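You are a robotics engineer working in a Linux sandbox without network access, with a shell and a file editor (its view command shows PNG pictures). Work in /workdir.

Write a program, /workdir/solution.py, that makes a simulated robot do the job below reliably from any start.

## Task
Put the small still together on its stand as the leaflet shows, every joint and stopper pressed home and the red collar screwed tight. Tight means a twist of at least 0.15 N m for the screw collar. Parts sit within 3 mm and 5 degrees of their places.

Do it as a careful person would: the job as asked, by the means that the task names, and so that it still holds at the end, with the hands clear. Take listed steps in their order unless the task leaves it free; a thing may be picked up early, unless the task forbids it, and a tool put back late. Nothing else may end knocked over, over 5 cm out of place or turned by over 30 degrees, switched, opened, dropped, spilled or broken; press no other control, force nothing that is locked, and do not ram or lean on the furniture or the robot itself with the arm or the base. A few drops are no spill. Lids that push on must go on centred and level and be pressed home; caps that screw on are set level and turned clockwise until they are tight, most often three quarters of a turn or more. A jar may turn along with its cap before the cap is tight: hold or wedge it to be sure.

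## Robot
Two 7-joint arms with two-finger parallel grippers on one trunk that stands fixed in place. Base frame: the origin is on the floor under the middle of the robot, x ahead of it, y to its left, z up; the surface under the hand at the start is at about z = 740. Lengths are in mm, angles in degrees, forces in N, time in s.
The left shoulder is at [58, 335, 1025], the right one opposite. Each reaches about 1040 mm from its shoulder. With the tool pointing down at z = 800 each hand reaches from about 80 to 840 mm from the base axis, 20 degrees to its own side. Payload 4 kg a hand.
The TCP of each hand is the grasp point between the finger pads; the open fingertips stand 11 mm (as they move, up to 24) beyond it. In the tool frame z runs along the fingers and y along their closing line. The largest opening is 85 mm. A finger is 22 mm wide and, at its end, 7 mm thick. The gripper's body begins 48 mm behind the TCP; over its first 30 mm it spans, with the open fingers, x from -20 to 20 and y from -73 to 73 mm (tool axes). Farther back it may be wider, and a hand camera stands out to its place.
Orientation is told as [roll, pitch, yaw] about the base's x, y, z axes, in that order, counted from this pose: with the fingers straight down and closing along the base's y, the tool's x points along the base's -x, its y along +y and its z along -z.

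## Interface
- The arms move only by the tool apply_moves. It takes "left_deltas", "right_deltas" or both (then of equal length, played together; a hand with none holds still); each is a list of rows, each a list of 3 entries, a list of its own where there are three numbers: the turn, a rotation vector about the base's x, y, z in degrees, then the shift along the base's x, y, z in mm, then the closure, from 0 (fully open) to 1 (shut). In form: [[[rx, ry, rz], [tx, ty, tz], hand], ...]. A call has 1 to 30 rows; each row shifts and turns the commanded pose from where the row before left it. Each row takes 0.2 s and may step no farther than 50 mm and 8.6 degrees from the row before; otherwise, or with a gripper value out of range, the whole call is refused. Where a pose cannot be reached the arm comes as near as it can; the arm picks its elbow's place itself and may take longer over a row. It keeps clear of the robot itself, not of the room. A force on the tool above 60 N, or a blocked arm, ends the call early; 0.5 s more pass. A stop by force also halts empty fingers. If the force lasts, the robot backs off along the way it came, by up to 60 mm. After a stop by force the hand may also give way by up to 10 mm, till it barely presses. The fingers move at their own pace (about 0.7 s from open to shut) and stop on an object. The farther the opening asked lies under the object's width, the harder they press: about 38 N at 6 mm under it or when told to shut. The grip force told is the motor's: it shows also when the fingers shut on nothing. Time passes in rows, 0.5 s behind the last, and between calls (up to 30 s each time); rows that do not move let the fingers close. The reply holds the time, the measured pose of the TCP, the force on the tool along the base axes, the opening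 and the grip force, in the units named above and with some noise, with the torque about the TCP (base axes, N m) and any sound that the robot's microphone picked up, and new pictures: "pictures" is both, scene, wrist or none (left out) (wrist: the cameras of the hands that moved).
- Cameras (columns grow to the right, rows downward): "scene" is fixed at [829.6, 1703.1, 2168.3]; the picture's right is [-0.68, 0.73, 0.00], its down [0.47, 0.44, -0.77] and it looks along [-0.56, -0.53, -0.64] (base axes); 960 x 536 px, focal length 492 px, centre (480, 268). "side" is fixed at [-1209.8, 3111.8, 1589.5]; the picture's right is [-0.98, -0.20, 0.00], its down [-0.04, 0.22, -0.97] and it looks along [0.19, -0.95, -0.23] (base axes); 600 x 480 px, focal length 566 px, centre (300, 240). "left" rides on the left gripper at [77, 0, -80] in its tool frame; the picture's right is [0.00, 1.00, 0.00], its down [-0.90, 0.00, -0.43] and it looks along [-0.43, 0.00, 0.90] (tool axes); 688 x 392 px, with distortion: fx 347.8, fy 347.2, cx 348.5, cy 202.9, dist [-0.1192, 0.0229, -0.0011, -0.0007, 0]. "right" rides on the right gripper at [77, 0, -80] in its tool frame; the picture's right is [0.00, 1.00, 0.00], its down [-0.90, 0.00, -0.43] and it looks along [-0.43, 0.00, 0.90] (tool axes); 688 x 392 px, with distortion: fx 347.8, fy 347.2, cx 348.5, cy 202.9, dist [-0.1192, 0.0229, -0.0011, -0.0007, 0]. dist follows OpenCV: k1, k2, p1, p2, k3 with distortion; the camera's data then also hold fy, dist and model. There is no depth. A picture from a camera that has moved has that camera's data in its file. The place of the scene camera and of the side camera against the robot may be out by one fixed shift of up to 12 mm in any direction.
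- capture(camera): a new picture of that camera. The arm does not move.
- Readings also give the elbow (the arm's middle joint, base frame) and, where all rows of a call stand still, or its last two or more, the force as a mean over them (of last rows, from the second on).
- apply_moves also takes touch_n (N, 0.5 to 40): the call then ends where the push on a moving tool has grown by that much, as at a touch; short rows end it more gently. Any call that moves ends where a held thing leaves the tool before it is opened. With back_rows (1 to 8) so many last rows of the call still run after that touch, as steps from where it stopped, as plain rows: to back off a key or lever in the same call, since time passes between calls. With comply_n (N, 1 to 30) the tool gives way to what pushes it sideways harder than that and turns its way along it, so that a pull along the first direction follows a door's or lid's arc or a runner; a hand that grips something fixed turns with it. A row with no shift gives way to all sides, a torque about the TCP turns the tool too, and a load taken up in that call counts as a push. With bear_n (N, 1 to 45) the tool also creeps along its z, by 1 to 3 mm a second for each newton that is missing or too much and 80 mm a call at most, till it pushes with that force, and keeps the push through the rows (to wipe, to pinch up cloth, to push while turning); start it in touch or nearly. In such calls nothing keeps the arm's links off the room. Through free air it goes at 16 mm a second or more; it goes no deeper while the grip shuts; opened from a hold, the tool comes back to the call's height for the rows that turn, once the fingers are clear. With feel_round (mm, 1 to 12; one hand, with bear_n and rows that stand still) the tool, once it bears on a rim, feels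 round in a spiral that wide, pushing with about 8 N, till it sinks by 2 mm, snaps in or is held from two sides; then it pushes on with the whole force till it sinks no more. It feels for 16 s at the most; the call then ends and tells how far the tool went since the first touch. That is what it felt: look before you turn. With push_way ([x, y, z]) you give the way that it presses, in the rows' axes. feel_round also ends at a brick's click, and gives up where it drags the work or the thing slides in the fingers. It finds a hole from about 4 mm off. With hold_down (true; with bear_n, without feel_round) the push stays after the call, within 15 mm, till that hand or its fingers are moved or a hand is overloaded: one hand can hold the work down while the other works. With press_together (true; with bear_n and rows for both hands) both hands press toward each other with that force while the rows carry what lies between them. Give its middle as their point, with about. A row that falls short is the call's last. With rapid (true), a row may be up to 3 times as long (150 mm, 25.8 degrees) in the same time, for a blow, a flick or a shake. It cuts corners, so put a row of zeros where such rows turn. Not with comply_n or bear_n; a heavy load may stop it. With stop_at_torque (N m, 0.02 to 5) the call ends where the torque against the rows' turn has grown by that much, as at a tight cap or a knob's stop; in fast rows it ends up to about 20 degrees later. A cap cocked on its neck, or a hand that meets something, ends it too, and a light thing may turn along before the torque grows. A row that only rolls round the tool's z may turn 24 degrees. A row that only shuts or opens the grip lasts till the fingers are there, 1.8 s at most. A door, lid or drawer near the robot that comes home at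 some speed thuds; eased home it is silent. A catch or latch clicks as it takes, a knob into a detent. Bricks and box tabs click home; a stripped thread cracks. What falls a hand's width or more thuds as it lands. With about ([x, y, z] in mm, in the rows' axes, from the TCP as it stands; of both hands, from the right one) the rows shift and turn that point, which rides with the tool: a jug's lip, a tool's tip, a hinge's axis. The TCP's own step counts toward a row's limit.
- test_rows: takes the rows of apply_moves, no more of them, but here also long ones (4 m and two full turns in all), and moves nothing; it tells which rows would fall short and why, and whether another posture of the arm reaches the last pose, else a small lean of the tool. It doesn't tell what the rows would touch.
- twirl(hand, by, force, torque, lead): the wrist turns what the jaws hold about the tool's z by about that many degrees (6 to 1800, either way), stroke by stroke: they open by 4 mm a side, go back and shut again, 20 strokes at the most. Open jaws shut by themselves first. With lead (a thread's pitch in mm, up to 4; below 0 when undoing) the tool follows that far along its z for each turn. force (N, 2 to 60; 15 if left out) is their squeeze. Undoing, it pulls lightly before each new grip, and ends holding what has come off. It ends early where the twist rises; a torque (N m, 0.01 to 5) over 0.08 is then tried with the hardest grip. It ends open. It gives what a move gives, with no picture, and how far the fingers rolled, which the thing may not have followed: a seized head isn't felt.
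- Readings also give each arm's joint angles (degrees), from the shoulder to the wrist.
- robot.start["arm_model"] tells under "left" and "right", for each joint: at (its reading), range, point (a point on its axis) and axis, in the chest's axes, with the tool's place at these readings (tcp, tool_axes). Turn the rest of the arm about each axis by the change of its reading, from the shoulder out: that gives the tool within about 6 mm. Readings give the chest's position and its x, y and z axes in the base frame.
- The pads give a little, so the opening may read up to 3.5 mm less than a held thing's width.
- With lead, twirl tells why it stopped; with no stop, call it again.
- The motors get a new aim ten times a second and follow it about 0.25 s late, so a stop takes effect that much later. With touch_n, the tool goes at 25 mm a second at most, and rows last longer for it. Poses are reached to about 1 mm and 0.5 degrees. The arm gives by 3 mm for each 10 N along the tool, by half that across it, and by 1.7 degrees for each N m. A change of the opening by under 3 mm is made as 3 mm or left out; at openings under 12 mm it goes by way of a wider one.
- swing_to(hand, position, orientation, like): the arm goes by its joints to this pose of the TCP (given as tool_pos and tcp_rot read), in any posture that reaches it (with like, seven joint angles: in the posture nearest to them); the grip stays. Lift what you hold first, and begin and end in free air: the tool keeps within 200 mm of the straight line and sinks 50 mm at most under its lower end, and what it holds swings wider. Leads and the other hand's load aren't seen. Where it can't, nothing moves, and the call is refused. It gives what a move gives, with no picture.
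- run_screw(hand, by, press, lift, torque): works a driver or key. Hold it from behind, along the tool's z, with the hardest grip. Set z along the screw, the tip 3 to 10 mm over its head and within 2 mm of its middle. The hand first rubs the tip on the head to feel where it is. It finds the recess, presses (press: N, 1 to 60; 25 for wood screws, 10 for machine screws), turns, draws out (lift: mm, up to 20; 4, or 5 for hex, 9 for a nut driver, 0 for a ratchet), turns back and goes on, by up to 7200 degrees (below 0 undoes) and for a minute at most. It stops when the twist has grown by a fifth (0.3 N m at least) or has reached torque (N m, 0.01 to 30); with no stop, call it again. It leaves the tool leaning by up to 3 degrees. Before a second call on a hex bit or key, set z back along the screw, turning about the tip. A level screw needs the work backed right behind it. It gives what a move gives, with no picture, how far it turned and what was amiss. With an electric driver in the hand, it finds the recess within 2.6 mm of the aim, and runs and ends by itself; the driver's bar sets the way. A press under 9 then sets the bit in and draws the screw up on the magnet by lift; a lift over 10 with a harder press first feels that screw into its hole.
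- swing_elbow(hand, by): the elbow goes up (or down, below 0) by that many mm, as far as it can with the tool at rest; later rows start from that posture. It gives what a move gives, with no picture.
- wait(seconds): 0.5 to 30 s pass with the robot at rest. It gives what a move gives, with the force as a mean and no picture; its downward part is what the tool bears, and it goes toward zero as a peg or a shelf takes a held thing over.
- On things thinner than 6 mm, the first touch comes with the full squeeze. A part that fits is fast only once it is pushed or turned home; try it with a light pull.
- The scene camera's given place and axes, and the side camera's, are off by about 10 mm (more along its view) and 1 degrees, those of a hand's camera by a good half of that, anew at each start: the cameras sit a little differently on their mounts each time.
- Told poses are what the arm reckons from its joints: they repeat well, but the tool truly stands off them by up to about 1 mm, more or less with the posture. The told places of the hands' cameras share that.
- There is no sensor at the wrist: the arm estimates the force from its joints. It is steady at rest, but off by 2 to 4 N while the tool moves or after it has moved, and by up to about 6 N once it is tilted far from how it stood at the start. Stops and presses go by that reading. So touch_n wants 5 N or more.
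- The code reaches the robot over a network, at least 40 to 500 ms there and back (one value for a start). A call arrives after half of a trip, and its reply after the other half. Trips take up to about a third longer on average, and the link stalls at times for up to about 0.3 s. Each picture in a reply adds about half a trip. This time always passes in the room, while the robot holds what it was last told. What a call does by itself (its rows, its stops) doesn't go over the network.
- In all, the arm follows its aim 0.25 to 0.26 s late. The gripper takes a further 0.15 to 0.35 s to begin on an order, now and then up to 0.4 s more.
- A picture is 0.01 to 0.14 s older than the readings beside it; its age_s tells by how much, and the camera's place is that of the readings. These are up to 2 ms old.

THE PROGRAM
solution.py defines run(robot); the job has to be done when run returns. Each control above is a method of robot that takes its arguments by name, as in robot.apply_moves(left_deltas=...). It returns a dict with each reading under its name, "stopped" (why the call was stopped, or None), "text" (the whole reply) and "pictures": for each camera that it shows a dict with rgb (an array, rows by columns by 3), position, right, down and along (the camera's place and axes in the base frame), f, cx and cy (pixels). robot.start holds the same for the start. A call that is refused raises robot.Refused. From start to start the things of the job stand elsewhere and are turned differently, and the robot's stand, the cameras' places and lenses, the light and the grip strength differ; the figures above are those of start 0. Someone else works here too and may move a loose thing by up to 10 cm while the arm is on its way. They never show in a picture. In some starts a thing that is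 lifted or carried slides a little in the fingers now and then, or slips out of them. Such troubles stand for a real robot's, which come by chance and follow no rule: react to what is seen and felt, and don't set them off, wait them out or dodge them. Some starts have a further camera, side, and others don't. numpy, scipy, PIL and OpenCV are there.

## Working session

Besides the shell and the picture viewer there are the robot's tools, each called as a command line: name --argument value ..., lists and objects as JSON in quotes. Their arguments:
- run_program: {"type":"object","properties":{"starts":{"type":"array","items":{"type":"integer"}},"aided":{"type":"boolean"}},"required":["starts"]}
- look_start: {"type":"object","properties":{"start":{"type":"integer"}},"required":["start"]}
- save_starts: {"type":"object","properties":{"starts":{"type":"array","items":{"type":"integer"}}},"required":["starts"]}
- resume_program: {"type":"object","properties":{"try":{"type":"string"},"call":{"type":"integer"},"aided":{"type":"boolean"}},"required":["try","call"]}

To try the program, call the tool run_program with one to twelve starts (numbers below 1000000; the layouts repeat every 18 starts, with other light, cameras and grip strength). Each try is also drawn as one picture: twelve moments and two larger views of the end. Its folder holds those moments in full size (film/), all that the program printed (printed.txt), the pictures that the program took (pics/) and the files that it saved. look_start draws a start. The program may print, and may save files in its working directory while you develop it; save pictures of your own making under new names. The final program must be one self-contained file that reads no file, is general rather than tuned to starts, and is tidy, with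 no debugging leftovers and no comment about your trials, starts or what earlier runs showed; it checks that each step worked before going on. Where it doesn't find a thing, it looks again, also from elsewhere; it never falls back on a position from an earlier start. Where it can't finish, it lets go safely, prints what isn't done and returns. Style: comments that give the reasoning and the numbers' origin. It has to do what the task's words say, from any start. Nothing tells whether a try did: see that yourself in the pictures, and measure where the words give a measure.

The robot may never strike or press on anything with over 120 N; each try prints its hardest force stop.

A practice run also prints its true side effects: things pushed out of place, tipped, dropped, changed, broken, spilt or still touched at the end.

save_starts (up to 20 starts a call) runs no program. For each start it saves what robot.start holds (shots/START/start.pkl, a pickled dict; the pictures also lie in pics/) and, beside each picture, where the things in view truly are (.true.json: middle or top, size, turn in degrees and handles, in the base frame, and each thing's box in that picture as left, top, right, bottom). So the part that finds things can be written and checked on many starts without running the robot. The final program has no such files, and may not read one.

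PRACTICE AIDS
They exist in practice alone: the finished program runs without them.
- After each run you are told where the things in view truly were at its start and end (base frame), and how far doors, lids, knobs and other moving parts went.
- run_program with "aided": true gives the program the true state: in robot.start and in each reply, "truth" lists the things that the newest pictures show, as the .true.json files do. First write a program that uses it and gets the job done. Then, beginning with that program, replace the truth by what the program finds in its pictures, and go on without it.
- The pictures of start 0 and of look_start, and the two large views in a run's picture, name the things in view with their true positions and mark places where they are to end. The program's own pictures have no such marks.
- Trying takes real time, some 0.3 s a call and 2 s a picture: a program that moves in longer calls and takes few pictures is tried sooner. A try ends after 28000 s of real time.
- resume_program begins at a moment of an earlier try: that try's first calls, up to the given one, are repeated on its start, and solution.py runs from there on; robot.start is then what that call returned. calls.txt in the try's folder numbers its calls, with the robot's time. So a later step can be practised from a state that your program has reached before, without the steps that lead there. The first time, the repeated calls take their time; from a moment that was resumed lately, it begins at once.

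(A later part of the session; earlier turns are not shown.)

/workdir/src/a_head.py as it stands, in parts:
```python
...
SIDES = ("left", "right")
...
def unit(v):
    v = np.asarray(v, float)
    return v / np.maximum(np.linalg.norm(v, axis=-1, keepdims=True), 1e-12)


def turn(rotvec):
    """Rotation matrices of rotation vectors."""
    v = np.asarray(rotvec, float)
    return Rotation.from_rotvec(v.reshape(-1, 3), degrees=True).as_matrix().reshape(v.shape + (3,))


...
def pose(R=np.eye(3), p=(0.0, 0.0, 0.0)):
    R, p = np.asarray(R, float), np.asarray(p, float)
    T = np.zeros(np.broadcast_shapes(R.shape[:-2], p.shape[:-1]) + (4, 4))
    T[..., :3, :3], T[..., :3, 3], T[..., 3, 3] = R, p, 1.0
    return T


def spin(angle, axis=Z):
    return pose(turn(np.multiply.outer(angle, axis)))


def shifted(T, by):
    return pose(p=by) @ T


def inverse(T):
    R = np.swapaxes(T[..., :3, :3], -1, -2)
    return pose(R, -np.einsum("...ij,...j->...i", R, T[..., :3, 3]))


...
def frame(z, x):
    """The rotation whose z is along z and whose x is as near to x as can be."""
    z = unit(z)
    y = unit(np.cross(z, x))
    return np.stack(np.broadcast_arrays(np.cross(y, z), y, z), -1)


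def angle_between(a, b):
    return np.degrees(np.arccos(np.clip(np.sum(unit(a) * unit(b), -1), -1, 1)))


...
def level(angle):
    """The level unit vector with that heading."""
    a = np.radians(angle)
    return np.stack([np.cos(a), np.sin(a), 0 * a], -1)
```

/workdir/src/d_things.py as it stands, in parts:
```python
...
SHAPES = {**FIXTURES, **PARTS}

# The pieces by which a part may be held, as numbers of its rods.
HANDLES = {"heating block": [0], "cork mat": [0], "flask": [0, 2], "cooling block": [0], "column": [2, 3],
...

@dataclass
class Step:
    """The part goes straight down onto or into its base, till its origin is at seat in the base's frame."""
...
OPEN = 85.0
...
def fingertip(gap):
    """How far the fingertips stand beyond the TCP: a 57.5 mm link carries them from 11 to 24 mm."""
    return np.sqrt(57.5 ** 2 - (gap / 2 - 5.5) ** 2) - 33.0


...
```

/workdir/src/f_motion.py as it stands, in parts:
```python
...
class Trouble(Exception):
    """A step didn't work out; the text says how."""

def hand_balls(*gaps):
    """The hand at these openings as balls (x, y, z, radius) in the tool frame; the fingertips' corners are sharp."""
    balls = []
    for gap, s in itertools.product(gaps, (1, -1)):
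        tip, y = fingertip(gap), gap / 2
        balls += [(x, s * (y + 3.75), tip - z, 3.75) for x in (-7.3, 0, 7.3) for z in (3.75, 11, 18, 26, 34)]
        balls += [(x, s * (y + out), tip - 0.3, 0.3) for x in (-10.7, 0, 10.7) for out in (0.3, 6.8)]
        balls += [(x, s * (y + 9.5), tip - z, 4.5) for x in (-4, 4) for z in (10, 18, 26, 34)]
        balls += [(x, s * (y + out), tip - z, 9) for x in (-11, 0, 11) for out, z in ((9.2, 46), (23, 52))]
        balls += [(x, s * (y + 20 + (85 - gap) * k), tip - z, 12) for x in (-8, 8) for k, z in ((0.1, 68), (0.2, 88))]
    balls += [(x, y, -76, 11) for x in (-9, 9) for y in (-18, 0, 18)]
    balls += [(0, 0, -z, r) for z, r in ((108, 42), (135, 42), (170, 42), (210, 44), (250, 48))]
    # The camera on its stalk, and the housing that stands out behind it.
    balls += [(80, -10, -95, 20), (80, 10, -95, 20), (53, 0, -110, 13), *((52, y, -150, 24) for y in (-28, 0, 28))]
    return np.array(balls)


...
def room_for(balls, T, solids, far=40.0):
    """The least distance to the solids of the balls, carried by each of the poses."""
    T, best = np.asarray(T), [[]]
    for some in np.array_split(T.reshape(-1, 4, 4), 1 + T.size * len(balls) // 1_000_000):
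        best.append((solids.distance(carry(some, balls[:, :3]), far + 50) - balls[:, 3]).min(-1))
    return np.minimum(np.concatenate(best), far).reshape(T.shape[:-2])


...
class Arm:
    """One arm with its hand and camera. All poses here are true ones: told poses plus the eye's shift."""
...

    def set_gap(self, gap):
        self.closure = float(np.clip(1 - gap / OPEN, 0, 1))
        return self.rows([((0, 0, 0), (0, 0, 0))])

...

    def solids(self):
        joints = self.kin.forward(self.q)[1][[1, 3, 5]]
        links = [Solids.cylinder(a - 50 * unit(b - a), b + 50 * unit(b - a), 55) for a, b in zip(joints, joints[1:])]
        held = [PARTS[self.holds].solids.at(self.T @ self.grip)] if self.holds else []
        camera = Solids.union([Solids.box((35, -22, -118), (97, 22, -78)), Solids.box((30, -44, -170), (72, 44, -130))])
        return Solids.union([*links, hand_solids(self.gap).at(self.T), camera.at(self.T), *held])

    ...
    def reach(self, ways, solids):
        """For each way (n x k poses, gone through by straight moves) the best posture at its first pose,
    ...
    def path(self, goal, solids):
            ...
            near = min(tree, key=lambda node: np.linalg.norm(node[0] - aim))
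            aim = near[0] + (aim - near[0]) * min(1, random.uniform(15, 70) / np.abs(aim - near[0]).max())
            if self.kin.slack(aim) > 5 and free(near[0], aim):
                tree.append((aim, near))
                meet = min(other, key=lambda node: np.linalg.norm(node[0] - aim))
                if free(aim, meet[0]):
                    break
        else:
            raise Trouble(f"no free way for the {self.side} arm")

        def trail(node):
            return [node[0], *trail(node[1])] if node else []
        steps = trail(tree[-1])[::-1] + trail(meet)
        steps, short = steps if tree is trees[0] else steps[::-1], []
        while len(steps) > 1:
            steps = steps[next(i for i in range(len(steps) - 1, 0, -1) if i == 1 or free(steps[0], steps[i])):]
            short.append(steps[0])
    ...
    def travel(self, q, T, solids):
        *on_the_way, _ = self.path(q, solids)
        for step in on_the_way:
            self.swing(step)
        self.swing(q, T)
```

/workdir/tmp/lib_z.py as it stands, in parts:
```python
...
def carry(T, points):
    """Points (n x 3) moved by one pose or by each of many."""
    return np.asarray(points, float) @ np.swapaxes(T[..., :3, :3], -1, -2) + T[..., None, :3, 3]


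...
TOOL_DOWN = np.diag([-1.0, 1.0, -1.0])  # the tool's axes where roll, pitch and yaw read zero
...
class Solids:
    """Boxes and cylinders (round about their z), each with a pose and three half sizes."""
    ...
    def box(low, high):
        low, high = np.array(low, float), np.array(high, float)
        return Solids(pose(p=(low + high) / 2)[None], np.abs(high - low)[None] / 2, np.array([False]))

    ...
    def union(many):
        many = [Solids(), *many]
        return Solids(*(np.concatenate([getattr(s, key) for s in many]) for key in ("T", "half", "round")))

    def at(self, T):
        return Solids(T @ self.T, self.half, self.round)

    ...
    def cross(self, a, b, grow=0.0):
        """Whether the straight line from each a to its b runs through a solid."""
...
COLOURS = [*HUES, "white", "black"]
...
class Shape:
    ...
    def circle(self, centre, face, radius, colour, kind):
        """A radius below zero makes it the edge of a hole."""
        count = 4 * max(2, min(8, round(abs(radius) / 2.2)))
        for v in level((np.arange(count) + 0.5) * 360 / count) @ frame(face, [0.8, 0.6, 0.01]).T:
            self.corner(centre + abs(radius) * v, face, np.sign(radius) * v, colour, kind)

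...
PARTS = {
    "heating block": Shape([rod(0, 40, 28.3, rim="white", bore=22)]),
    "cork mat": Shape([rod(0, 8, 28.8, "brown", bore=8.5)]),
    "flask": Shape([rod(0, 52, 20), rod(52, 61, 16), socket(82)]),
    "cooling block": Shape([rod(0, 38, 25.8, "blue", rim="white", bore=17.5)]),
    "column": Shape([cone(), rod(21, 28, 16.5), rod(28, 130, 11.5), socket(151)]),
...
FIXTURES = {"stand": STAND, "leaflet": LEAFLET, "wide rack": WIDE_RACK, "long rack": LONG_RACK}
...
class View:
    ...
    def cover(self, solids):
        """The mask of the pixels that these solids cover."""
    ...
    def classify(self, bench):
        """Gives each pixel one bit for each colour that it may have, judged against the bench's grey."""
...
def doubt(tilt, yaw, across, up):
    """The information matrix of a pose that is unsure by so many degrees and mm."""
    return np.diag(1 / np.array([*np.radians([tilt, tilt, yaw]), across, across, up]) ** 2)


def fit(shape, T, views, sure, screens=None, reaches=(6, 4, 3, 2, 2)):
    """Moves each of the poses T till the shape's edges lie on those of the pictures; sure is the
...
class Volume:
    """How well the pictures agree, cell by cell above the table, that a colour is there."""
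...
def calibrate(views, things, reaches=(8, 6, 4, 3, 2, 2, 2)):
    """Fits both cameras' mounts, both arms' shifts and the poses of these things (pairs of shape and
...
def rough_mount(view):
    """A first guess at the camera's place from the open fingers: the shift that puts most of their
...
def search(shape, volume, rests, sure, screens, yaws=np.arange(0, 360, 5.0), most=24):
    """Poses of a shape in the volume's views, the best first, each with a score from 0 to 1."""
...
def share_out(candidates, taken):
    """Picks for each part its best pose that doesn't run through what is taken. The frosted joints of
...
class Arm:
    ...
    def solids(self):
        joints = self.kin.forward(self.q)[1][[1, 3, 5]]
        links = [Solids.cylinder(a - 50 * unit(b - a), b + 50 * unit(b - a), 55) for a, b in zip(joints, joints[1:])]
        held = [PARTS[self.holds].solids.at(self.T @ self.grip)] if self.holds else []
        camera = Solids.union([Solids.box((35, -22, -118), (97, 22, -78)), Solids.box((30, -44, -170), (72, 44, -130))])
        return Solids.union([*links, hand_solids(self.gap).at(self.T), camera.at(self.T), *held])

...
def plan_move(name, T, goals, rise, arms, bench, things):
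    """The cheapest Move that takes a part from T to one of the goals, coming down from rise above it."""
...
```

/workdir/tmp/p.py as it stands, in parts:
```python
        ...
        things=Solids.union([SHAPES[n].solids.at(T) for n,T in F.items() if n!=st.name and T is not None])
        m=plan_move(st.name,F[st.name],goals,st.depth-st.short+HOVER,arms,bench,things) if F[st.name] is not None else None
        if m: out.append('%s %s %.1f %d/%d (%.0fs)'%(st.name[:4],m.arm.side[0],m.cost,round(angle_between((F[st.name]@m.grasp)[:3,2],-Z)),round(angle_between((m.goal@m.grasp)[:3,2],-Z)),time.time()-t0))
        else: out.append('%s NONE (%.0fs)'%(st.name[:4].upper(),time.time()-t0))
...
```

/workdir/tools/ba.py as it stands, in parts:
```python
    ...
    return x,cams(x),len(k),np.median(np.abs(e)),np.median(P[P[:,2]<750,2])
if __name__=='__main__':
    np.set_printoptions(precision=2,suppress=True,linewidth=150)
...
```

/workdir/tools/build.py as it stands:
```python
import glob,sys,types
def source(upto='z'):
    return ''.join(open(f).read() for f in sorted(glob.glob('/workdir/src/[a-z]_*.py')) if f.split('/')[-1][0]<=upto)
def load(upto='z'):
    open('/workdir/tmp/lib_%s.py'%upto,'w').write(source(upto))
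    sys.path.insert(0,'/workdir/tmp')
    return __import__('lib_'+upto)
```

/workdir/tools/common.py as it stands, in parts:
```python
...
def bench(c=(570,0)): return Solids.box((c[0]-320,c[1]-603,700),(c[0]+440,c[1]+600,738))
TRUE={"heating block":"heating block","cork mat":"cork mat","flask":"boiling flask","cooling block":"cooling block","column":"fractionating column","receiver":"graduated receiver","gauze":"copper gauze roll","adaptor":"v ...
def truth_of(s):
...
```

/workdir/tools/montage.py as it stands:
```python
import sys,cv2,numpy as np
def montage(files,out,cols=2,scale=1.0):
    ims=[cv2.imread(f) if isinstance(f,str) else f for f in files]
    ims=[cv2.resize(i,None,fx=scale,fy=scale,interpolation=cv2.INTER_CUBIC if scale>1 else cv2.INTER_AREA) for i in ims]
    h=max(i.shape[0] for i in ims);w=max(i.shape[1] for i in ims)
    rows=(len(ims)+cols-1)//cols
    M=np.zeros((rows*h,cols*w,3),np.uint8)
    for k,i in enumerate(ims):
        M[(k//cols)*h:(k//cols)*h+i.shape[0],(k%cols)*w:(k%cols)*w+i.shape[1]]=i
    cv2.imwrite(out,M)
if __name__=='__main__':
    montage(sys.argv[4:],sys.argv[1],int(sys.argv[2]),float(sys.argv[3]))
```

```bash
cd /workdir; cat > tools/top.py <<'E'
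from common import *
COL={'blue':(220,120,30),'yellow':(0,200,230),'brown':(60,120,190),'red':(0,0,220),'green':(0,180,0),'purple':(200,40,160),'copper':(30,90,200),'white':(255,255,255),'black':(0,0,0),None:(190,170,150)}
def top(F,title='',k=0.46):
    im=np.full((int(800*k),int(1250*k),3),90,np.uint8);c=F['stand'][:3,3]
    px=lambda p:np.round(np.c_[(c[1]+612-p[:,1])*k,(c[0]+450-p[:,0])*k]*16).astype(np.int32)
    import itertools
    for n in FIXTURES:
        S=FIXTURES[n].solids.at(F[n])
        for T,h in zip(S.T,S.half): cv2.fillConvexPoly(im,cv2.convexHull(px(carry(T,np.array(list(itertools.product((1,-1),repeat=3)))*h))),(130,160,190) if 'rack' in n else (170,170,170),cv2.LINE_AA,4)
    for n,sh in PARTS.items():
        if F.get(n) is None: continue
        for i,r in sorted(enumerate(sh.rods),key=lambda a:carry(F[n],[a[1].a+a[1].b])[0,2]):
            cv2.fillConvexPoly(im,cv2.convexHull(px(carry(F[n],sh.hull[48*i:48*i+48]))),COL[r.colour] if n!='heating block' else (40,40,40),cv2.LINE_AA,4)
        cv2.putText(im,n[:2],tuple(px(carry(F[n],[sh.middle]))[0]//16+(6,-6)),0,0.36,(0,255,255),1,cv2.LINE_AA)
    for y in (335,-335): cv2.circle(im,tuple(px(np.array([[58,y,0]]))[0]),int(730*k*16),(0,0,160),1,cv2.LINE_AA,4)
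    cv2.putText(im,title,(4,18),0,0.6,(255,255,255),1,cv2.LINE_AA);cv2.rectangle(im,(0,0),im.shape[1::-1],(0,0,0),2);return im
if __name__=='__main__':
    P=pickle.load(open('/workdir/tmp/poses.pkl','rb'));montage([top(P[s],'%d %s'%(s,P[s]['stand'][:2,3].round())) for s in sorted(P)],'/workdir/tmp/m.png',4)
E
cd tools; python top.py
```

```text
(no output)
```

View /workdir/tmp/m.png

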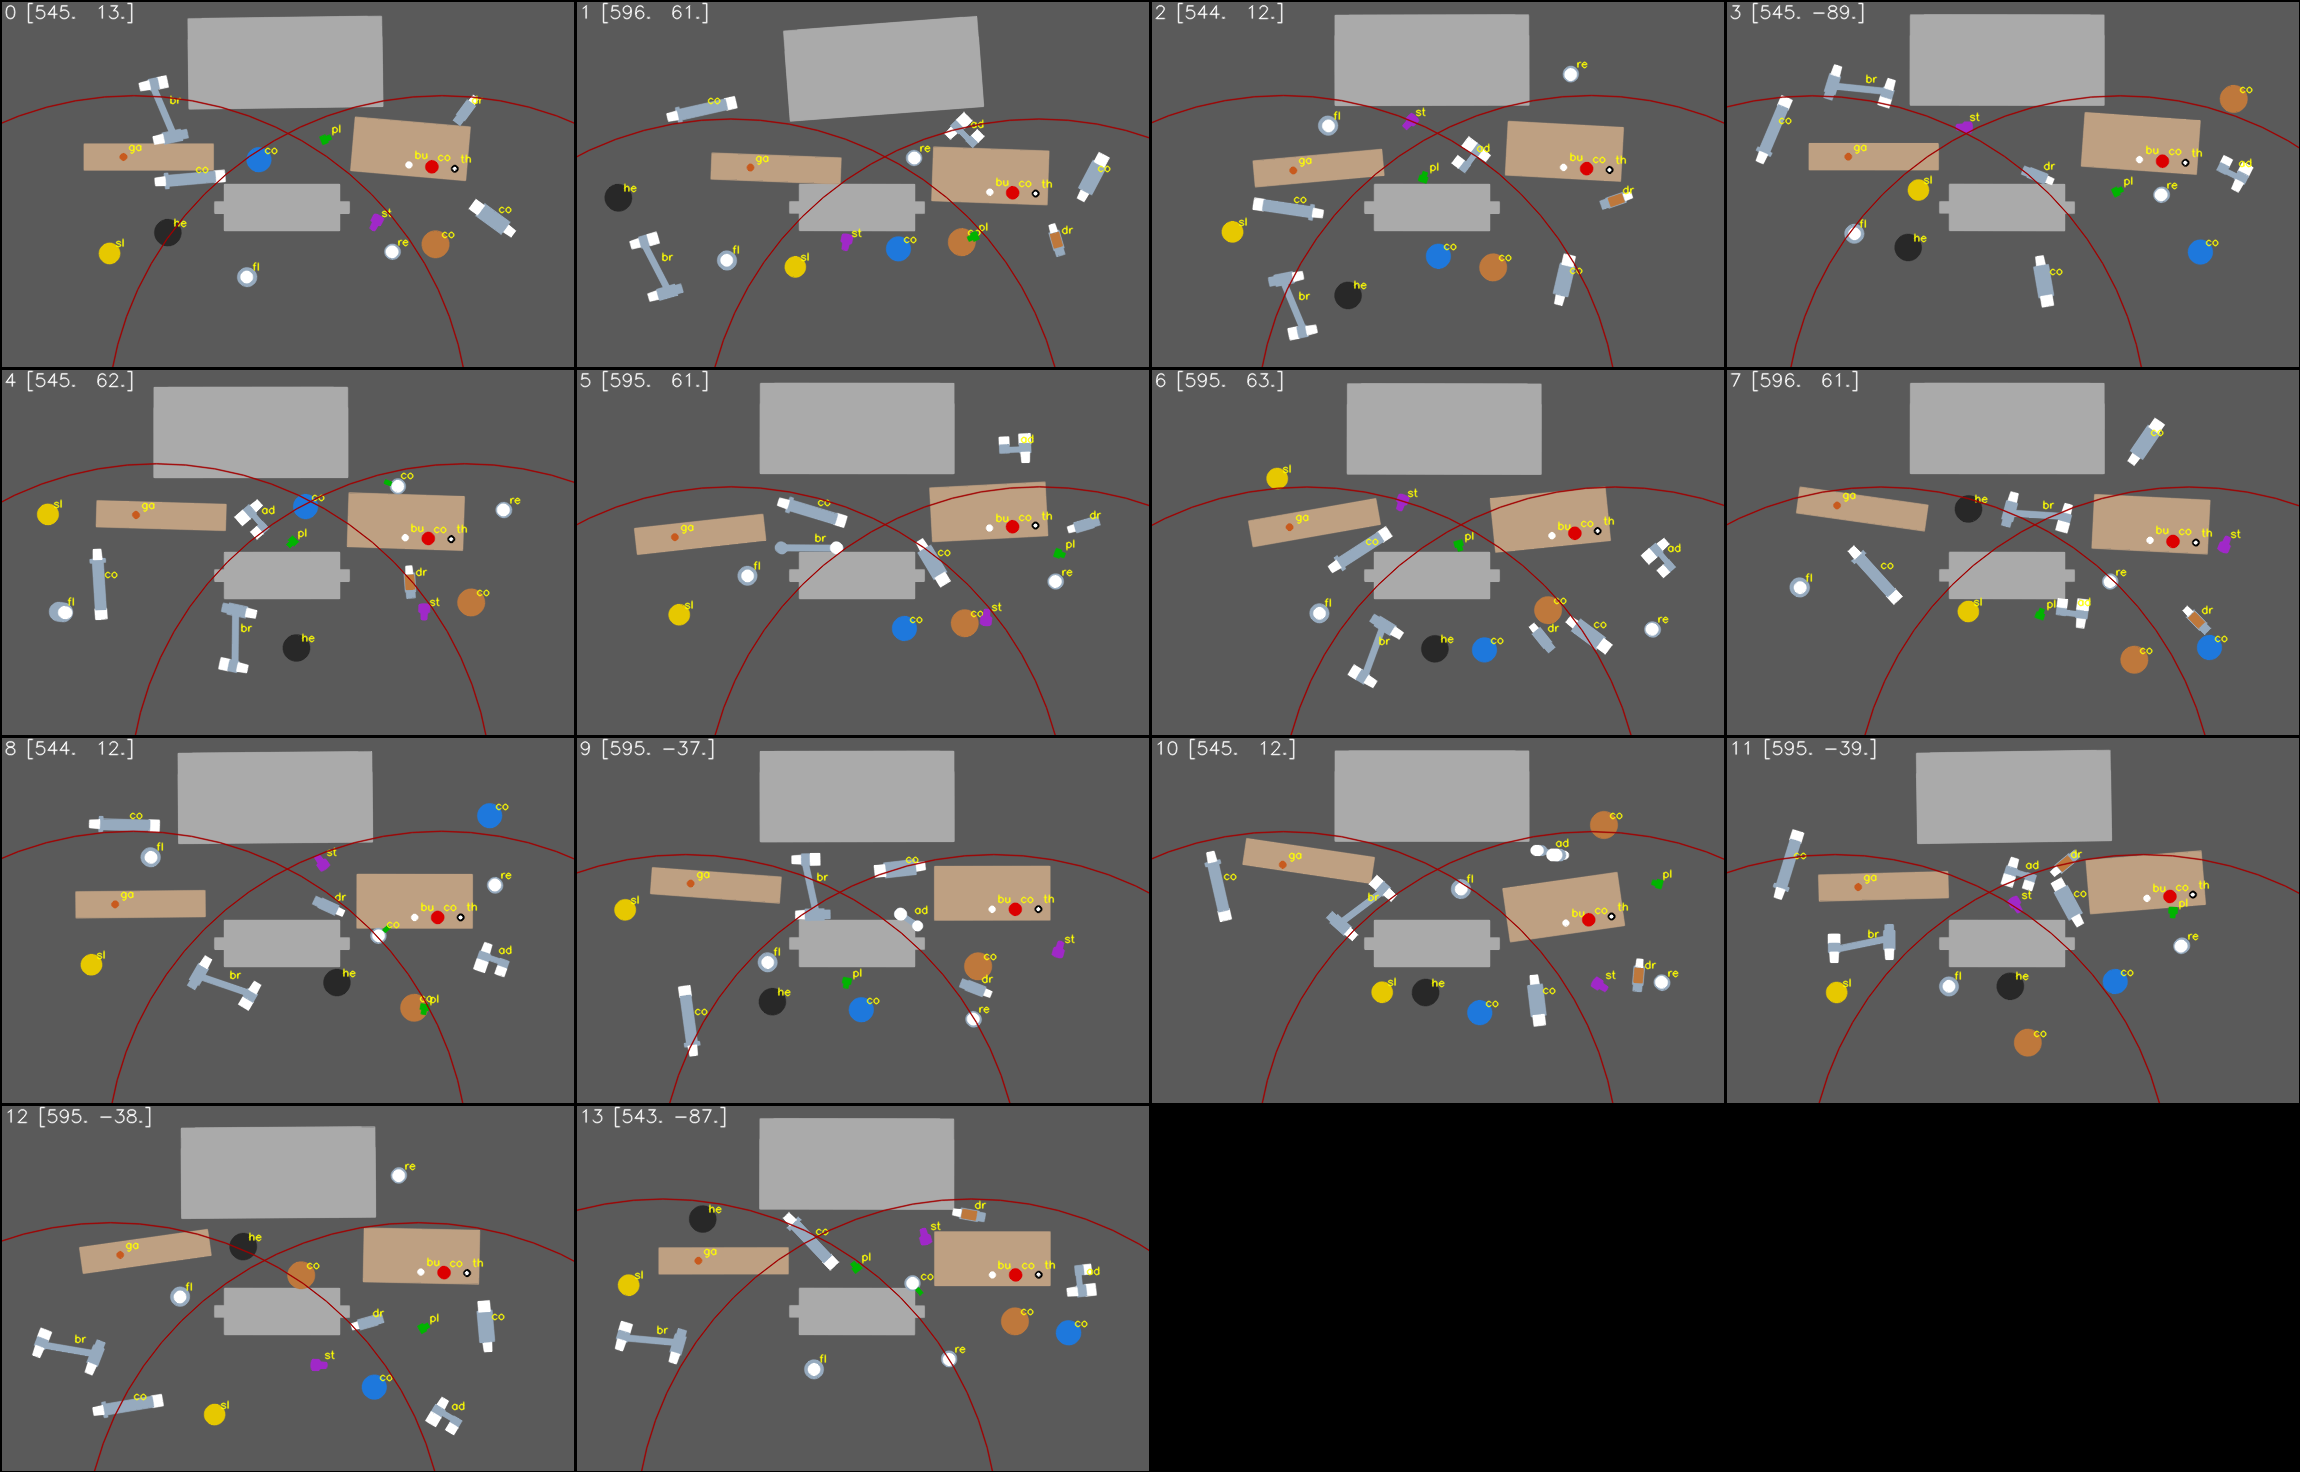

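```bash
cd /workdir; python - <<'E'
s=open('src/d_things.py').read()
a=s.index('# The pieces by which');b=s.index('@dataclass\nclass Step')
s=s[:a]+'''# The pieces by which a part may be held, as numbers of its rods; and for short parts, the place of the
# axis, the two ends and the radius of the smaller end, for a grasp from end to end.
HANDLES = {"heating block": [0], "cork mat": [0], "flask": [0, 2], "cooling block": [0], "column": [0, 2, 3],
           "receiver": [0, 1], "gauze": [0], "adaptor": [0, 2, 5], "sleeve": [0], "condenser": [0, 1, 2],
           "drying tube": [1, 3], "bridge": [2, 3, 5], "plug": [1], "bush": [0], "stopper": [1], "collar": [0],
           "thermometer": [1, 2]}
ENDS = {"plug": (0.5, 21.8, 4.8), "stopper": (0, 30.8, 5.9), "bush": (0, 14, 6.3), "drying tube": (0, 69, 6.3),
        "adaptor": (0, 61, 8), "collar": (0, 21, 9), "cork mat": (0, 8, 28), "heating block": (0, 40, 28),
        "cooling block": (0, 38, 25)}


'''+s[b:]
s=s.replace("and for short parts, the place of the\n# axis, the two ends and the radius of the smaller end, for a grasp from end to end.","and for a grasp of a short part from\n# end to end, the heights of its ends and the radius of the smaller one.")
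open('src/d_things.py','w').write(s)
E
cat > src/g_plan.py <<'E'


# ---------------------------------------------------------------- choosing grasps
# Costs have no unit: 1 is about as bad as a tool that leans by 60 degrees, or 8 mm less room than one would like.

BACK = 50.0  # how far a hand starts behind its grasp, and lifts a part before it carries it
HOVER = 10.0  # a part is lined up this far above the mouth that it goes into


@dataclass
class Grasps:
    """Tool poses in a part's frame, with the width held, the opening on the way there and a cost."""
    T: np.ndarray
    width: np.ndarray
    opening: np.ndarray
    cost: np.ndarray

    def __getitem__(self, which):
        return Grasps(self.T[which], self.width[which], self.opening[which], self.cost[which])

    def by_size(self):
        for width, opening in set(zip(self.width, self.opening)):
            yield width, opening, np.flatnonzero((self.width == width) & (self.opening == opening))


@dataclass
class Move:
    """A way to take a part from where it is to the pose goal."""
    arm: Arm
    grasp: Grasps
    goal: np.ndarray
    cost: float


def distinct(T):
    """The different ones among the poses, and which of these each pose is."""
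    keys = np.round(T[..., :3, :].reshape(-1, 12) + 0.003, 2) @ np.sqrt(np.arange(2.5, 14))
    _, first, which = np.unique(keys, return_index=True, return_inverse=True)
    return T.reshape(-1, 4, 4)[first], which.reshape(T.shape[:-2])


def across(length, width):
    """Grasps that close along y on a handle that runs up the z axis, and their costs. Each slants against
    the handle, which at some place crosses the pads' middle line at some depth behind their tips."""
    tip = fingertip(width)
    slant, place, depth, flip = (a.ravel() for a in np.meshgrid(
        np.radians(np.arange(0, 181, 15)), np.arange(length + 6, -7, -max(3.0, length / 9)), (1, 4, 8, 12, 17), (1, -1)))
    z = -np.stack([np.sin(slant), 0 * slant, np.cos(slant)], -1)
    G = distinct(pose(frame(z, np.cross(np.outer(flip, Y), z)), np.outer(place, Z) - (tip - depth)[:, None] * z))[0]
    x, _, behind = np.moveaxis(carry(inverse(G), np.outer(np.arange(0.25, length, 0.5), Z)) - tip * Z, -1, 0)
    touch = (np.abs(x) < 10.5) & (behind < -0.5) & (behind > -36)
    line = 0.5 * touch.sum(1)
    # A long line of touch in the pads' outer half holds best.
    off = np.hypot(*(np.sum(touch * v, 1) / (2 * line + 1e-9) for v in (x, behind + 11)))
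    return G[line > 3.9], (np.maximum(0, 16 - line) / 8 + off / 15)[line > 3.9]


def grasps(name, T):
    """All grasps of a part at T that come from above and close within 30 degrees of level."""
    shape, handles, found = PARTS[name], [], []
    for r in (shape.rods[k] for k in HANDLES[name]):
        up = T[2, :3] if angle_between(T[2, :3], r.b - r.a) % 172 > 8 else X
        handles.append((pose(frame(r.b - r.a, up), r.a) @ spin(np.arange(0, 360, 15.0)), np.linalg.norm(r.b - r.a),
                        r.ra + r.rb, 1.5 * (r.ra != r.rb or r.b[0] == 45)))
    if name in ENDS:
        low, high, radius = ENDS[name]
        up = unit(T[2, :3] * (1, 1, 0) + 1e-6 * X)
        handles.append((pose(frame(up, np.cross(Z, up)), (low + high) / 2 * Z - radius * up) @ spin(np.array([0, 180.0])),
                        2 * radius, high - low, 1.0))
    for frames, length, width, dislike in handles:
        G, cost = across(length, width)
        G = frames[:, None] @ G
        lever = np.linalg.norm(carry(G, [(0, 0, fingertip(width) - 11)])[..., 0, :] - shape.middle, axis=-1)
        roll, down = np.abs(T[2] @ G)[..., 1], -(T[2] @ G)[..., 2]
        able, cost = (roll < 0.53) & (down > -0.1), cost + dislike + lever / 80 + 2 * roll
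        # The fingers come 6 mm off either side, or where there is no room for that, 3 mm.
        found += [(G[able], np.full(able.sum(), width), np.full(able.sum(), width + spare), cost[able] + extra)
                  for spare, extra in ((12, 0.0), (6, 1.5))]
    return Grasps(*(np.concatenate(column) for column in zip(*found)))


def tilt_cost(tool_z):
    return (np.degrees(np.arccos(np.clip(-tool_z, -1, 1))) / 60) ** 2


def pick_way(T):
    """The tool's poses on the way to the grasp T and up from it."""
    return np.array([*(T @ pose(p=-back * Z) for back in (BACK, 30, 15, 6, 0)), *(shifted(T, up * Z) for up in (10, 25, BACK))])


def place_way(T, rise):
    """The tool's poses on the way down to T from that much higher, and back out from there."""
    return np.array([*(shifted(T, up * Z) for up in np.linspace(rise, 0, 6)), *(T @ pose(p=-back * Z) for back in (6, 15, 30, BACK))])


class Planner:
    """Finds out how a part can be moved among the other things."""

    def __init__(self, name, arms, bench, things):
        self.name, self.arms, self.bench, self.things = name, arms, bench, things

    def costs(self, grasps, places):
        """For each arm, grasp and pose of the part, what it costs to have the hand there."""
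        costs = np.full((len(self.arms), len(grasps.T), len(places)), np.inf)
        for width, opening, some in grasps.by_size():
            T, which = distinct(places @ grasps.T[some, None])
            balls, cost = hand_balls(width, opening), np.full((len(self.arms), len(T)), np.inf)
            able = np.flatnonzero(room_for(balls, T, self.bench, 5) > 1.0)
            room = room_for(balls, T[able], self.things, 12)
            able, room = able[room > 0.8], room[room > 0.8]
            cost[:, able] = [arm.strain(T[able]) + (12 - room) / 8 + tilt_cost(T[able, 2, 2]) for arm in self.arms]
            costs[:, some] = cost[:, which]
        return costs

    def batches(self, T, goals):
        """The grasps that the hand can make on the part itself, the most promising first, each batch
        with the least that a move by one of them can cost."""
        every = grasps(self.name, T)
        ups = np.unique(np.round(goals[:, 2, :3], 2), axis=0)
        least = every.cost + tilt_cost(every.T[:, :3, 2] @ T[2, :3]) + tilt_cost(every.T[:, :3, 2] @ ups.T).min(1)
        for batch in np.split(np.argsort(least), 300 * 2 ** np.arange(8)):
            some = every[batch]
            able = np.zeros(len(batch), bool)
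            for width, opening, i in some.by_size():
                i = i[room_for(hand_balls(width), T @ some.T[i], self.bench, 5) > 1.0]
                able[i] = room_for(hand_balls(width + 1.5, opening), some.T[i], PARTS[self.name].solids, 5) > 0
            if able.any():
                yield some[able], least[batch[0]]

    def guess(self, starts, goals, worst=9.0):
        """For each of several starts that differ by place and heading alone, about what a move from there costs."""
        best = np.full(len(starts), np.inf)
        for some, least in self.batches(starts[0], goals):
            if least + 1 > min(worst, np.median(best), best.min() + 2):
                break
            costs = some.cost + self.costs(some, goals).min(2)
            few = np.argsort(costs.min(0))[:200]
            best = np.minimum(best, (costs[:, few, None] + self.costs(some[few], starts)).min((0, 1)))
        return best

    def move(self, T, goals, rise, dislike=0.0, worst=16.0):
        """The cheapest Move from T to one of the goals, coming down from rise above it, or None."""
        best = Move(None, None, None, worst)
        for some, least in self.batches(T, goals):
            if least + 1 + np.min(dislike) > best.cost:
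                break
            first = some.cost + self.costs(some, T[None])[..., 0]
            able = (first < best.cost).any(0)
            costs = first[:, able, None] + self.costs(some[able], goals) + dislike
            for _ in range(40):
                if costs.min(initial=np.inf) > best.cost:
                    break
                best = min(best, self.try_cheapest(costs, some[able], T, goals, rise), key=lambda move: move.cost)
        return best if best.arm else None

    def try_cheapest(self, costs, some, T, goals, rise):
        """Goes through the whole ways of the cheapest entry in costs, and takes it out."""
        a, g, k = np.unravel_index(np.argmin(costs), costs.shape)
        move, grasp = Move(self.arms[a], some[g], goals[k], costs[a, g, k]), some.T[g]
        world = Solids.union([self.bench, self.things])
        for at, way, empty, others in ((T, pick_way(T @ grasp), slice(5), T[None]),
                                       (goals[k], place_way(goals[k] @ grasp, rise), slice(6, None), goals)):
            clear = min(room_for(hand_balls(some.opening[g]), way[empty], Solids.union([world, PARTS[self.name].solids.at(at)])).min(),
                        room_for(hand_balls(some.width[g]), way, world).min()) > 0.5
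            extra = max(0, move.arm.reach(way[None], world)[1][0] - move.arm.strain(at @ grasp)) if clear else np.inf
            move.cost += extra
            if extra > 0.5:
                # What is wrong with this pose is most likely wrong with those right beside it, too.
                apart = np.abs((others @ some.T[:, None] - at @ grasp) * (60, 60, 60, 1)).max((-1, -2))
                costs[a] += np.where(apart < (12 if clear else 2), extra, 0)
        costs[a, g, k] = np.inf
        return move
E
cat > src/h_bench.py <<'E'


# ---------------------------------------------------------------- knowing what is where

TABLE = 740.0  # told by the task; the stand's height puts it right
AT_REST = doubt(3, 10, 10, 1.5)  # a part that rests as it usually does
MAST = Solids.box((-160, -110, 0), (60, 110, 1700))


def room_round(stand):
    """The bench with the walls ahead and on the right and the next table on the left. The stand is bolted
    to the bench's middle; these distances from it are measured."""
    boxes = [((-320, -612, -700), (447, 602, 0)), ((-900, -900, -700), (700, -612, 1500)),
             ((447, -900, -700), (700, 900, 1500)), ((-900, 602, -700), (700, 1200, 60))]
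    return Solids.union([*(Solids.box(stand + low, stand + high) for low, high in boxes), MAST])


class Bench:
    """The two arms and what they know of the things before them."""

    def __init__(self, robot):
        self.arms = [Arm(robot, side) for side in SIDES]
        self.places, self.fitted = {}, []
        # Till the stand is found, all that the parts, the leaflet or the wall might take up is avoided.
        self.room = Solids.union([Solids.box((200, -700, 0), (1100, 700, TABLE + 160)), MAST,
                                  Solids.box((880, -330, 0), (1100, 330, TABLE + 270)),
                                  Solids.box((-300, -900, 0), (1100, -550, 2000))])

    @property
    def table(self):
        return self.places["stand"][2, 3]

    def other(self, arm):
        return self.arms[arm is self.arms[0]]

    def things(self, *without):
        return Solids.union(SHAPES[name].solids.at(T) for name, T in self.places.items() if name not in without)

    def world(self, arm, *without):
        """All that this arm has to keep clear of."""
        return Solids.union([self.room, self.things(*without), self.other(arm).solids()])

    def screens(self, name, views):
        """All that may hide a thing's edges from these views; a little less, so that what rests on it shows."""
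        things = self.things(name)
        hands = [arm.solids(name) for arm in self.arms if all(view.eye is not arm.eye for view in views)]
        return Solids.union([Solids(things.T, things.half - 1.5, things.round), *hands])

    def go(self, arm, ways, *without):
        """Brings an arm to the first of these poses, in a posture from which it can go through them all."""
        world = self.world(arm, *without)
        q, cost = arm.reach(np.reshape(ways, (1, -1, 4, 4)), world)
        if not np.isfinite(cost[0]):
            raise Trouble(f"the {arm.side} arm can't reach its place")
        arm.travel(q[0], np.reshape(ways, (-1, 4, 4))[0], self.world(arm))

    def park(self, arm):
        """Takes an arm out of the way, high up on its own side."""
        T = pose(turn([0, 0, 180]) @ TOOL_DOWN, (330, 370 * arm.sign, 1080))
        if np.linalg.norm(arm.T[:3, 3] - T[:3, 3]) > 30:
            self.go(arm, T)

    def overlook(self, spots):
        """Pictures straight down on these spots from 410 mm, or from higher up where the still is in the way."""
        views = []
        for arm in self.arms:
            self.park(self.other(arm))
            for x, y in (spot for spot in spots if (spot[1] > 0) == (arm.sign > 0)):
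                high = [pose(frame(-Z, -Y), (x, y, TABLE + up)) @ inverse(arm.eye.mount) for up in (410, 480, 550)]
                for T in (T for T in high if room_for(arm.balls(), T, self.world(arm)) > 15):
                    with contextlib.suppress(Trouble):
                        self.go(arm, T)
                        views.append(arm.view())
                        break
        return views

    def survey(self):
        """Pictures of the whole bench; each spot shows in two or more."""
        return self.overlook([(x, side * y) for side in (1, -1)
                              for x, y in ((380, 130), (610, 130), (820, 150), (820, 370), (610, 370), (380, 370))])

    def volume(self, views, low=None, high=None):
        """Sorts the views' pixels by colour, leaving out those of the fixtures that have it themselves."""
        stand = self.places["stand"][:3, 3]
        for view in views:
            view.classify(Solids.box(stand + (-320, -603, -40), stand + (440, 600, -2)))
            for name in FIXTURES.keys() & self.places.keys():
                own = {"stand": ("white", "black"), "leaflet": COLOURS}.get(name, ("brown",))
                view.unknown[view.cover(FIXTURES[name].solids.at(self.places[name]))] |= sum(1 << COLOURS.index(c) for c in own)
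        return Volume(views, stand[:2] - (320, 605) if low is None else low, stand[:2] + (445, 605) if high is None else high)

    def get_to_know(self):
        """Finds out how the cameras sit and where the fixtures and the parts are."""
        fingers = []
        for arm in self.arms:
            self.park(arm)
            for gap in (OPEN, 50, 17, OPEN):
                arm.set_gap(gap)
                fingers.append(arm.view())
            rough_mount(fingers[-1])
        calibrate(fingers, [])
        views = self.survey()
        for view in views:
            view.classify(Solids.box((280, -500, TABLE - 40), (980, 500, TABLE - 2)))
        volume = Volume(views, (300, -400), (760, 400))
        for name, shape in FIXTURES.items():
            found = search(shape, volume, [pose(p=(0, 0, TABLE + 4.5 * (name == "leaflet")))], doubt(0.02, 5, 10, 3),
                           None, np.arange(-20, 21, 2.0))
            if not found:
                raise Trouble(f"the {name} wasn't found")
            self.places[name] = found[0][1]
            volume = self.volume(views)
        self.places = dict(zip(FIXTURES, calibrate(fingers + views, [(FIXTURES[name], self.places[name]) for name in FIXTURES])))
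        self.room = room_round(self.places["stand"][:3, 3])
        self.find(PARTS, self.volume(views))

    def find(self, names, volume, rests=usual_rests):
        """Looks for these parts anew, wherever no other thing is known to be."""
        for name in names:
            self.places.pop(name, None)
        candidates = [(score, name, T) for name in names
                      for score, T in search(PARTS[name], volume, rests(name, self.table), AT_REST, self.screens(name, volume.views))]
        for name, (score, T) in share_out(candidates, self.things("wide rack", "long rack")).items():
            self.places[name] = T

    def look(self, arm, points, count, *about, lowest=25):
        """Close pictures of these points on the things named in about, from well different sides."""
        points, views = np.asarray(points, float), []
        middle = (points.min(0) + points.max(0)) / 2
        size = np.linalg.norm(points - middle, axis=1).max()
        bearing, rise, far, roll = (a.ravel() for a in np.meshgrid(
            np.arange(0, 360, 15.0), (lowest, lowest + 15, lowest + 30), max(175, 2.3 * size) * np.array([1, 1.25, 1.55]), (0, 90, 180, 270.0)))
        out = np.cos(np.radians(rise))[:, None] * level(bearing) + np.sin(np.radians(rise))[:, None] * Z
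        cameras = pose(frame(-out, np.cross(Z, out)), middle + far[:, None] * out) @ spin(roll)
        tools, world = cameras @ inverse(arm.eye.mount), self.world(arm)
        # Rays go to a ring round each point; white behind a point makes frosted glass hard to see.
        ends = (points[:, None] + 9 * level(np.arange(0, 360, 60.0))).reshape(-1, 3)
        eyes = cameras[:, None, :3, 3]
        hidden = Solids.union([self.things(*about), self.other(arm).solids(*about)]).cross(ends + 12 * unit(eyes - ends), eyes).mean(1)
        white = Solids.union(FIXTURES[name].solids.at(self.places[name]) for name in ("stand", "leaflet"))
        cost = 8 * hidden + white.cross(ends, ends + 900 * unit(ends - eyes)).mean(1) + far / 60 + (rise - lowest) / 40
        cost += np.where(room_for(arm.balls(), tools, world) > 22, arm.strain(tools), np.inf)
        while len(views) < count and np.isfinite(cost.min()):
            near = np.linalg.norm(tools[:, :3, 3] - arm.T[:3, 3], axis=1) / 500
            best = np.argsort(cost + near)[:12]
            q, strain = arm.reach(tools[best, None], world)
            cost[best] += np.maximum(0, strain - arm.strain(tools[best]))
            k = np.argmin((cost + near)[best] + np.abs(q - arm.q).max(1) / 150)
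            if cost[best[k]] < cost.min() + 1.5:
                with contextlib.suppress(NoWay):
                    arm.travel(q[k], tools[best[k]], world)
                    views.append(arm.view())
                    # The next line of sight should cross this one at 60 to 120 degrees.
                    cost += np.maximum(0, np.abs(out @ out[best[k]]) - 0.5) * 14
                cost[best[k]] = np.inf
        if not views:
            raise Trouble(f"the {arm.side} camera can't get a look")
        return views

    def measure(self, name, T, views, sure, tries=np.eye(4)[None]):
        """The pose near T that fits the views best and how well it does, from 0 to 1. tries are other
        poses to start from, in the thing's own frame."""
        shape, screens = SHAPES[name], self.screens(name, views)
        T, agree, seen = fit(shape, T @ tries, views, sure, screens, (8, 6, 4, 3, 2, 2))
        best = np.argmax(agree.sum(1))
        return T[best], agree[best].sum() / (seen[best].sum() + 6)
E
python - <<'E'
s=open('/workdir/src/a_head.py').read()
s=s.replace("import itertools\nimport math\nfrom dataclasses import dataclass, field\n","import contextlib\nimport itertools\nfrom dataclasses import dataclass\n")
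open('/workdir/src/a_head.py','w').write(s)
s=open('/workdir/src/f_motion.py').read()
s=s.replace('''def hand_balls(*gaps):''','''class NoWay(Trouble):
    """No free way was found, and nothing has moved."""


def hand_balls(*gaps):''')
s=s.replace('raise Trouble(f"no free way','raise NoWay(f"no free way')
s=s.replace("    def solids(self):\n","    def solids(self, *without):\n").replace("if self.holds else []","if self.holds not in (None, *without) else []")
s=s.replace('''    def set_gap(self, gap):''','''    def settle(self, T):
        """Goes to T and makes up for what the arm falls short."""
        for _ in range(3):
            self.move(T, step=8)
            if np.linalg.norm(T[:3, 3] - self.T[:3, 3]) < 0.25:
                break

    def set_gap(self, gap):''')
open('/workdir/src/f_motion.py','w').write(s)
s=open('/workdir/src/h_bench.py').read()
s=s.replace('raise Trouble(f"the {arm.side} arm can\'t reach','raise NoWay(f"the {arm.side} arm can\'t reach').replace("with contextlib.suppress(Trouble):","with contextlib.suppress(NoWay):")
open('/workdir/src/h_bench.py','w').write(s)
s=open('/workdir/tmp/p.py').read()
s=s.replace("plan_move(st.name,F[st.name],goals,st.depth-st.short+HOVER,arms,bench,things)","Planner(st.name,arms,bench,things).move(F[st.name],goals,st.depth-st.short+HOVER)").replace("@m.grasp)","@m.grasp.T)").replace(" (%.0fs)'"," %.0fs'").replace("%s %s %.1f %d/%d","%s %s%.1f %d/%d")
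open('/workdir/tmp/p.py','w').write(s)
E
timeout 550 python tmp/p.py 0 1 4 5 > tmp/o.txt & timeout 550 python tmp/p.py 2 3 12 13; wait; cat tmp/o.txt
```

```text
2 heat r0.1 1/0 3s; cork l3.2 2/0 0s; flas l0.4 1/0 3s; cool l0.1 0/0 3s; colu l1.6 32/60 1s; rece r0.5 17/15 5s; gauz l3.3 0/0 8s; ADAP NONE 1s; slee l0.7 1/0 3s; cond r1.4 45/45 0s; dryi r2.4 45/45 0s; brid l7.7 61/81 1s; PLUG NONE 0s; bush r4.2 14/15 5s; stop l5.7 19/90 5s; coll r2.7 14/15 8s; ther r0.9 14/15 3s
3 heat l0.1 0/0 3s; CORK NONE 0s; flas l0.5 1/0 3s; cool r0.1 0/0 3s; colu l2.6 2/90 0s; rece r1.2 2/0 3s; gauz l3.6 15/15 8s; ADAP NONE 1s; slee r0.9 0/0 3s; cond r3.8 15/90 1s; dryi r4.3 14/75 1s; BRID NONE 1s; plug r5.4 1/90 1s; bush r4.2 14/15 6s; stop r3.1 54/15 3s; coll r2.7 15/15 8s; ther r0.7 14/15 3s
12 heat l0.3 16/15 0s; cork r3.2 1/0 0s; flas l0.5 1/0 2s; cool l0.3 0/0 3s; colu l1.5 31/60 0s; rece r1.3 31/30 2s; gauz l3.5 15/15 6s; ADAP NONE 1s; slee r1.0 15/15 6s; cond r3.0 15/75 0s; dryi r1.6 45/45 1s; BRID NONE 1s; plug r3.8 45/45 0s; bush r4.1 13/15 3s; stop l3.1 42/30 0s; coll r2.6 14/15 3s; ther r1.1 14/15 3s
13 heat l0.3 1/0 3s; cork r3.1 2/0 1s; flas l0.5 0/0 3s; cool r0.1 1/0 3s; colu l1.4 47/45 0s; rece r1.0 2/0 6s; gauz l3.6 15/15 9s; ADAP NONE 1s; slee l1.0 0/0 3s; cond r0.3 0/0 0s; dryi r2.8 32/60 0s; brid l5.3 60/81 1s; plug r5.9 1/90 2s; bush r4.2 14/15 7s; STOP NONE 1s; coll r2.7 14/15 9s; ther r0.7 14/15 3s
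0 heat l0.1 0/0 3s; cork r3.3 3/0 0s; flas l0.4 1/0 3s; cool l0.1 0/0 2s; colu r5.9 30/90 1s; rece l1.2 2/0 0s; gauz l3.3 0/0 9s; ADAP NONE 0s; slee l0.8 0/0 3s; cond r2.3 45/45 0s; dryi r3.0 30/60 0s; BRID NONE 1s; plug r5.6 0/90 2s; bush r4.1 13/15 6s; stop r3.6 28/45 2s; coll r2.6 14/15 7s; ther r0.9 14/15 4s
1 heat l0.1 1/0 3s; cork r3.2 2/0 1s; flas l0.5 1/0 3s; cool l0.1 0/0 3s; colu l2.8 22/75 1s; rece r1.3 1/0 9s; gauz l3.5 15/15 7s; adap r5.9 15/90 2s; slee l0.8 0/0 3s; cond r3.7 0/90 1s; dryi r2.7 1/90 1s; BRID NONE 1s; plug r4.2 33/60 1s; bush r5.5 13/15 7s; stop l8.4 36/105 1s; coll l3.1 31/30 7s; ther r1.1 31/30 5s
4 heat l0.1 1/0 3s; cork r3.2 2/0 1s; flas l0.4 12/0 3s; cool l0.2 15/15 6s; colu l2.8 17/75 1s; rece r1.2 2/0 0s; gauz l3.2 1/0 8s; ADAP NONE 1s; slee l0.7 1/0 3s; cond r0.7 15/15 3s; dryi l2.4 45/45 0s; brid r7.6 60/101 1s; plug r6.2 16/75 2s; bush r4.2 13/15 4s; stop r3.6 27/45 1s; coll r2.6 14/15 2s; ther r1.5 14/15 4s
5 HEAT NONE 0s; cork l3.1 1/0 1s; flas l0.5 0/0 3s; cool l0.1 0/0 3s; colu r1.8 47/45 1s; rece r1.2 1/0 0s; gauz l3.5 15/15 6s; ADAP NONE 1s; slee l0.8 0/0 3s; cond r2.9 47/45 1s; dryi r3.3 0/90 1s; brid l0.8 7/4 0s; plug r4.8 0/90 1s; bush r5.4 14/15 7s; stop l3.0 41/30 0s; coll r3.0 31/30 8s; ther r1.1 30/30 4s
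```

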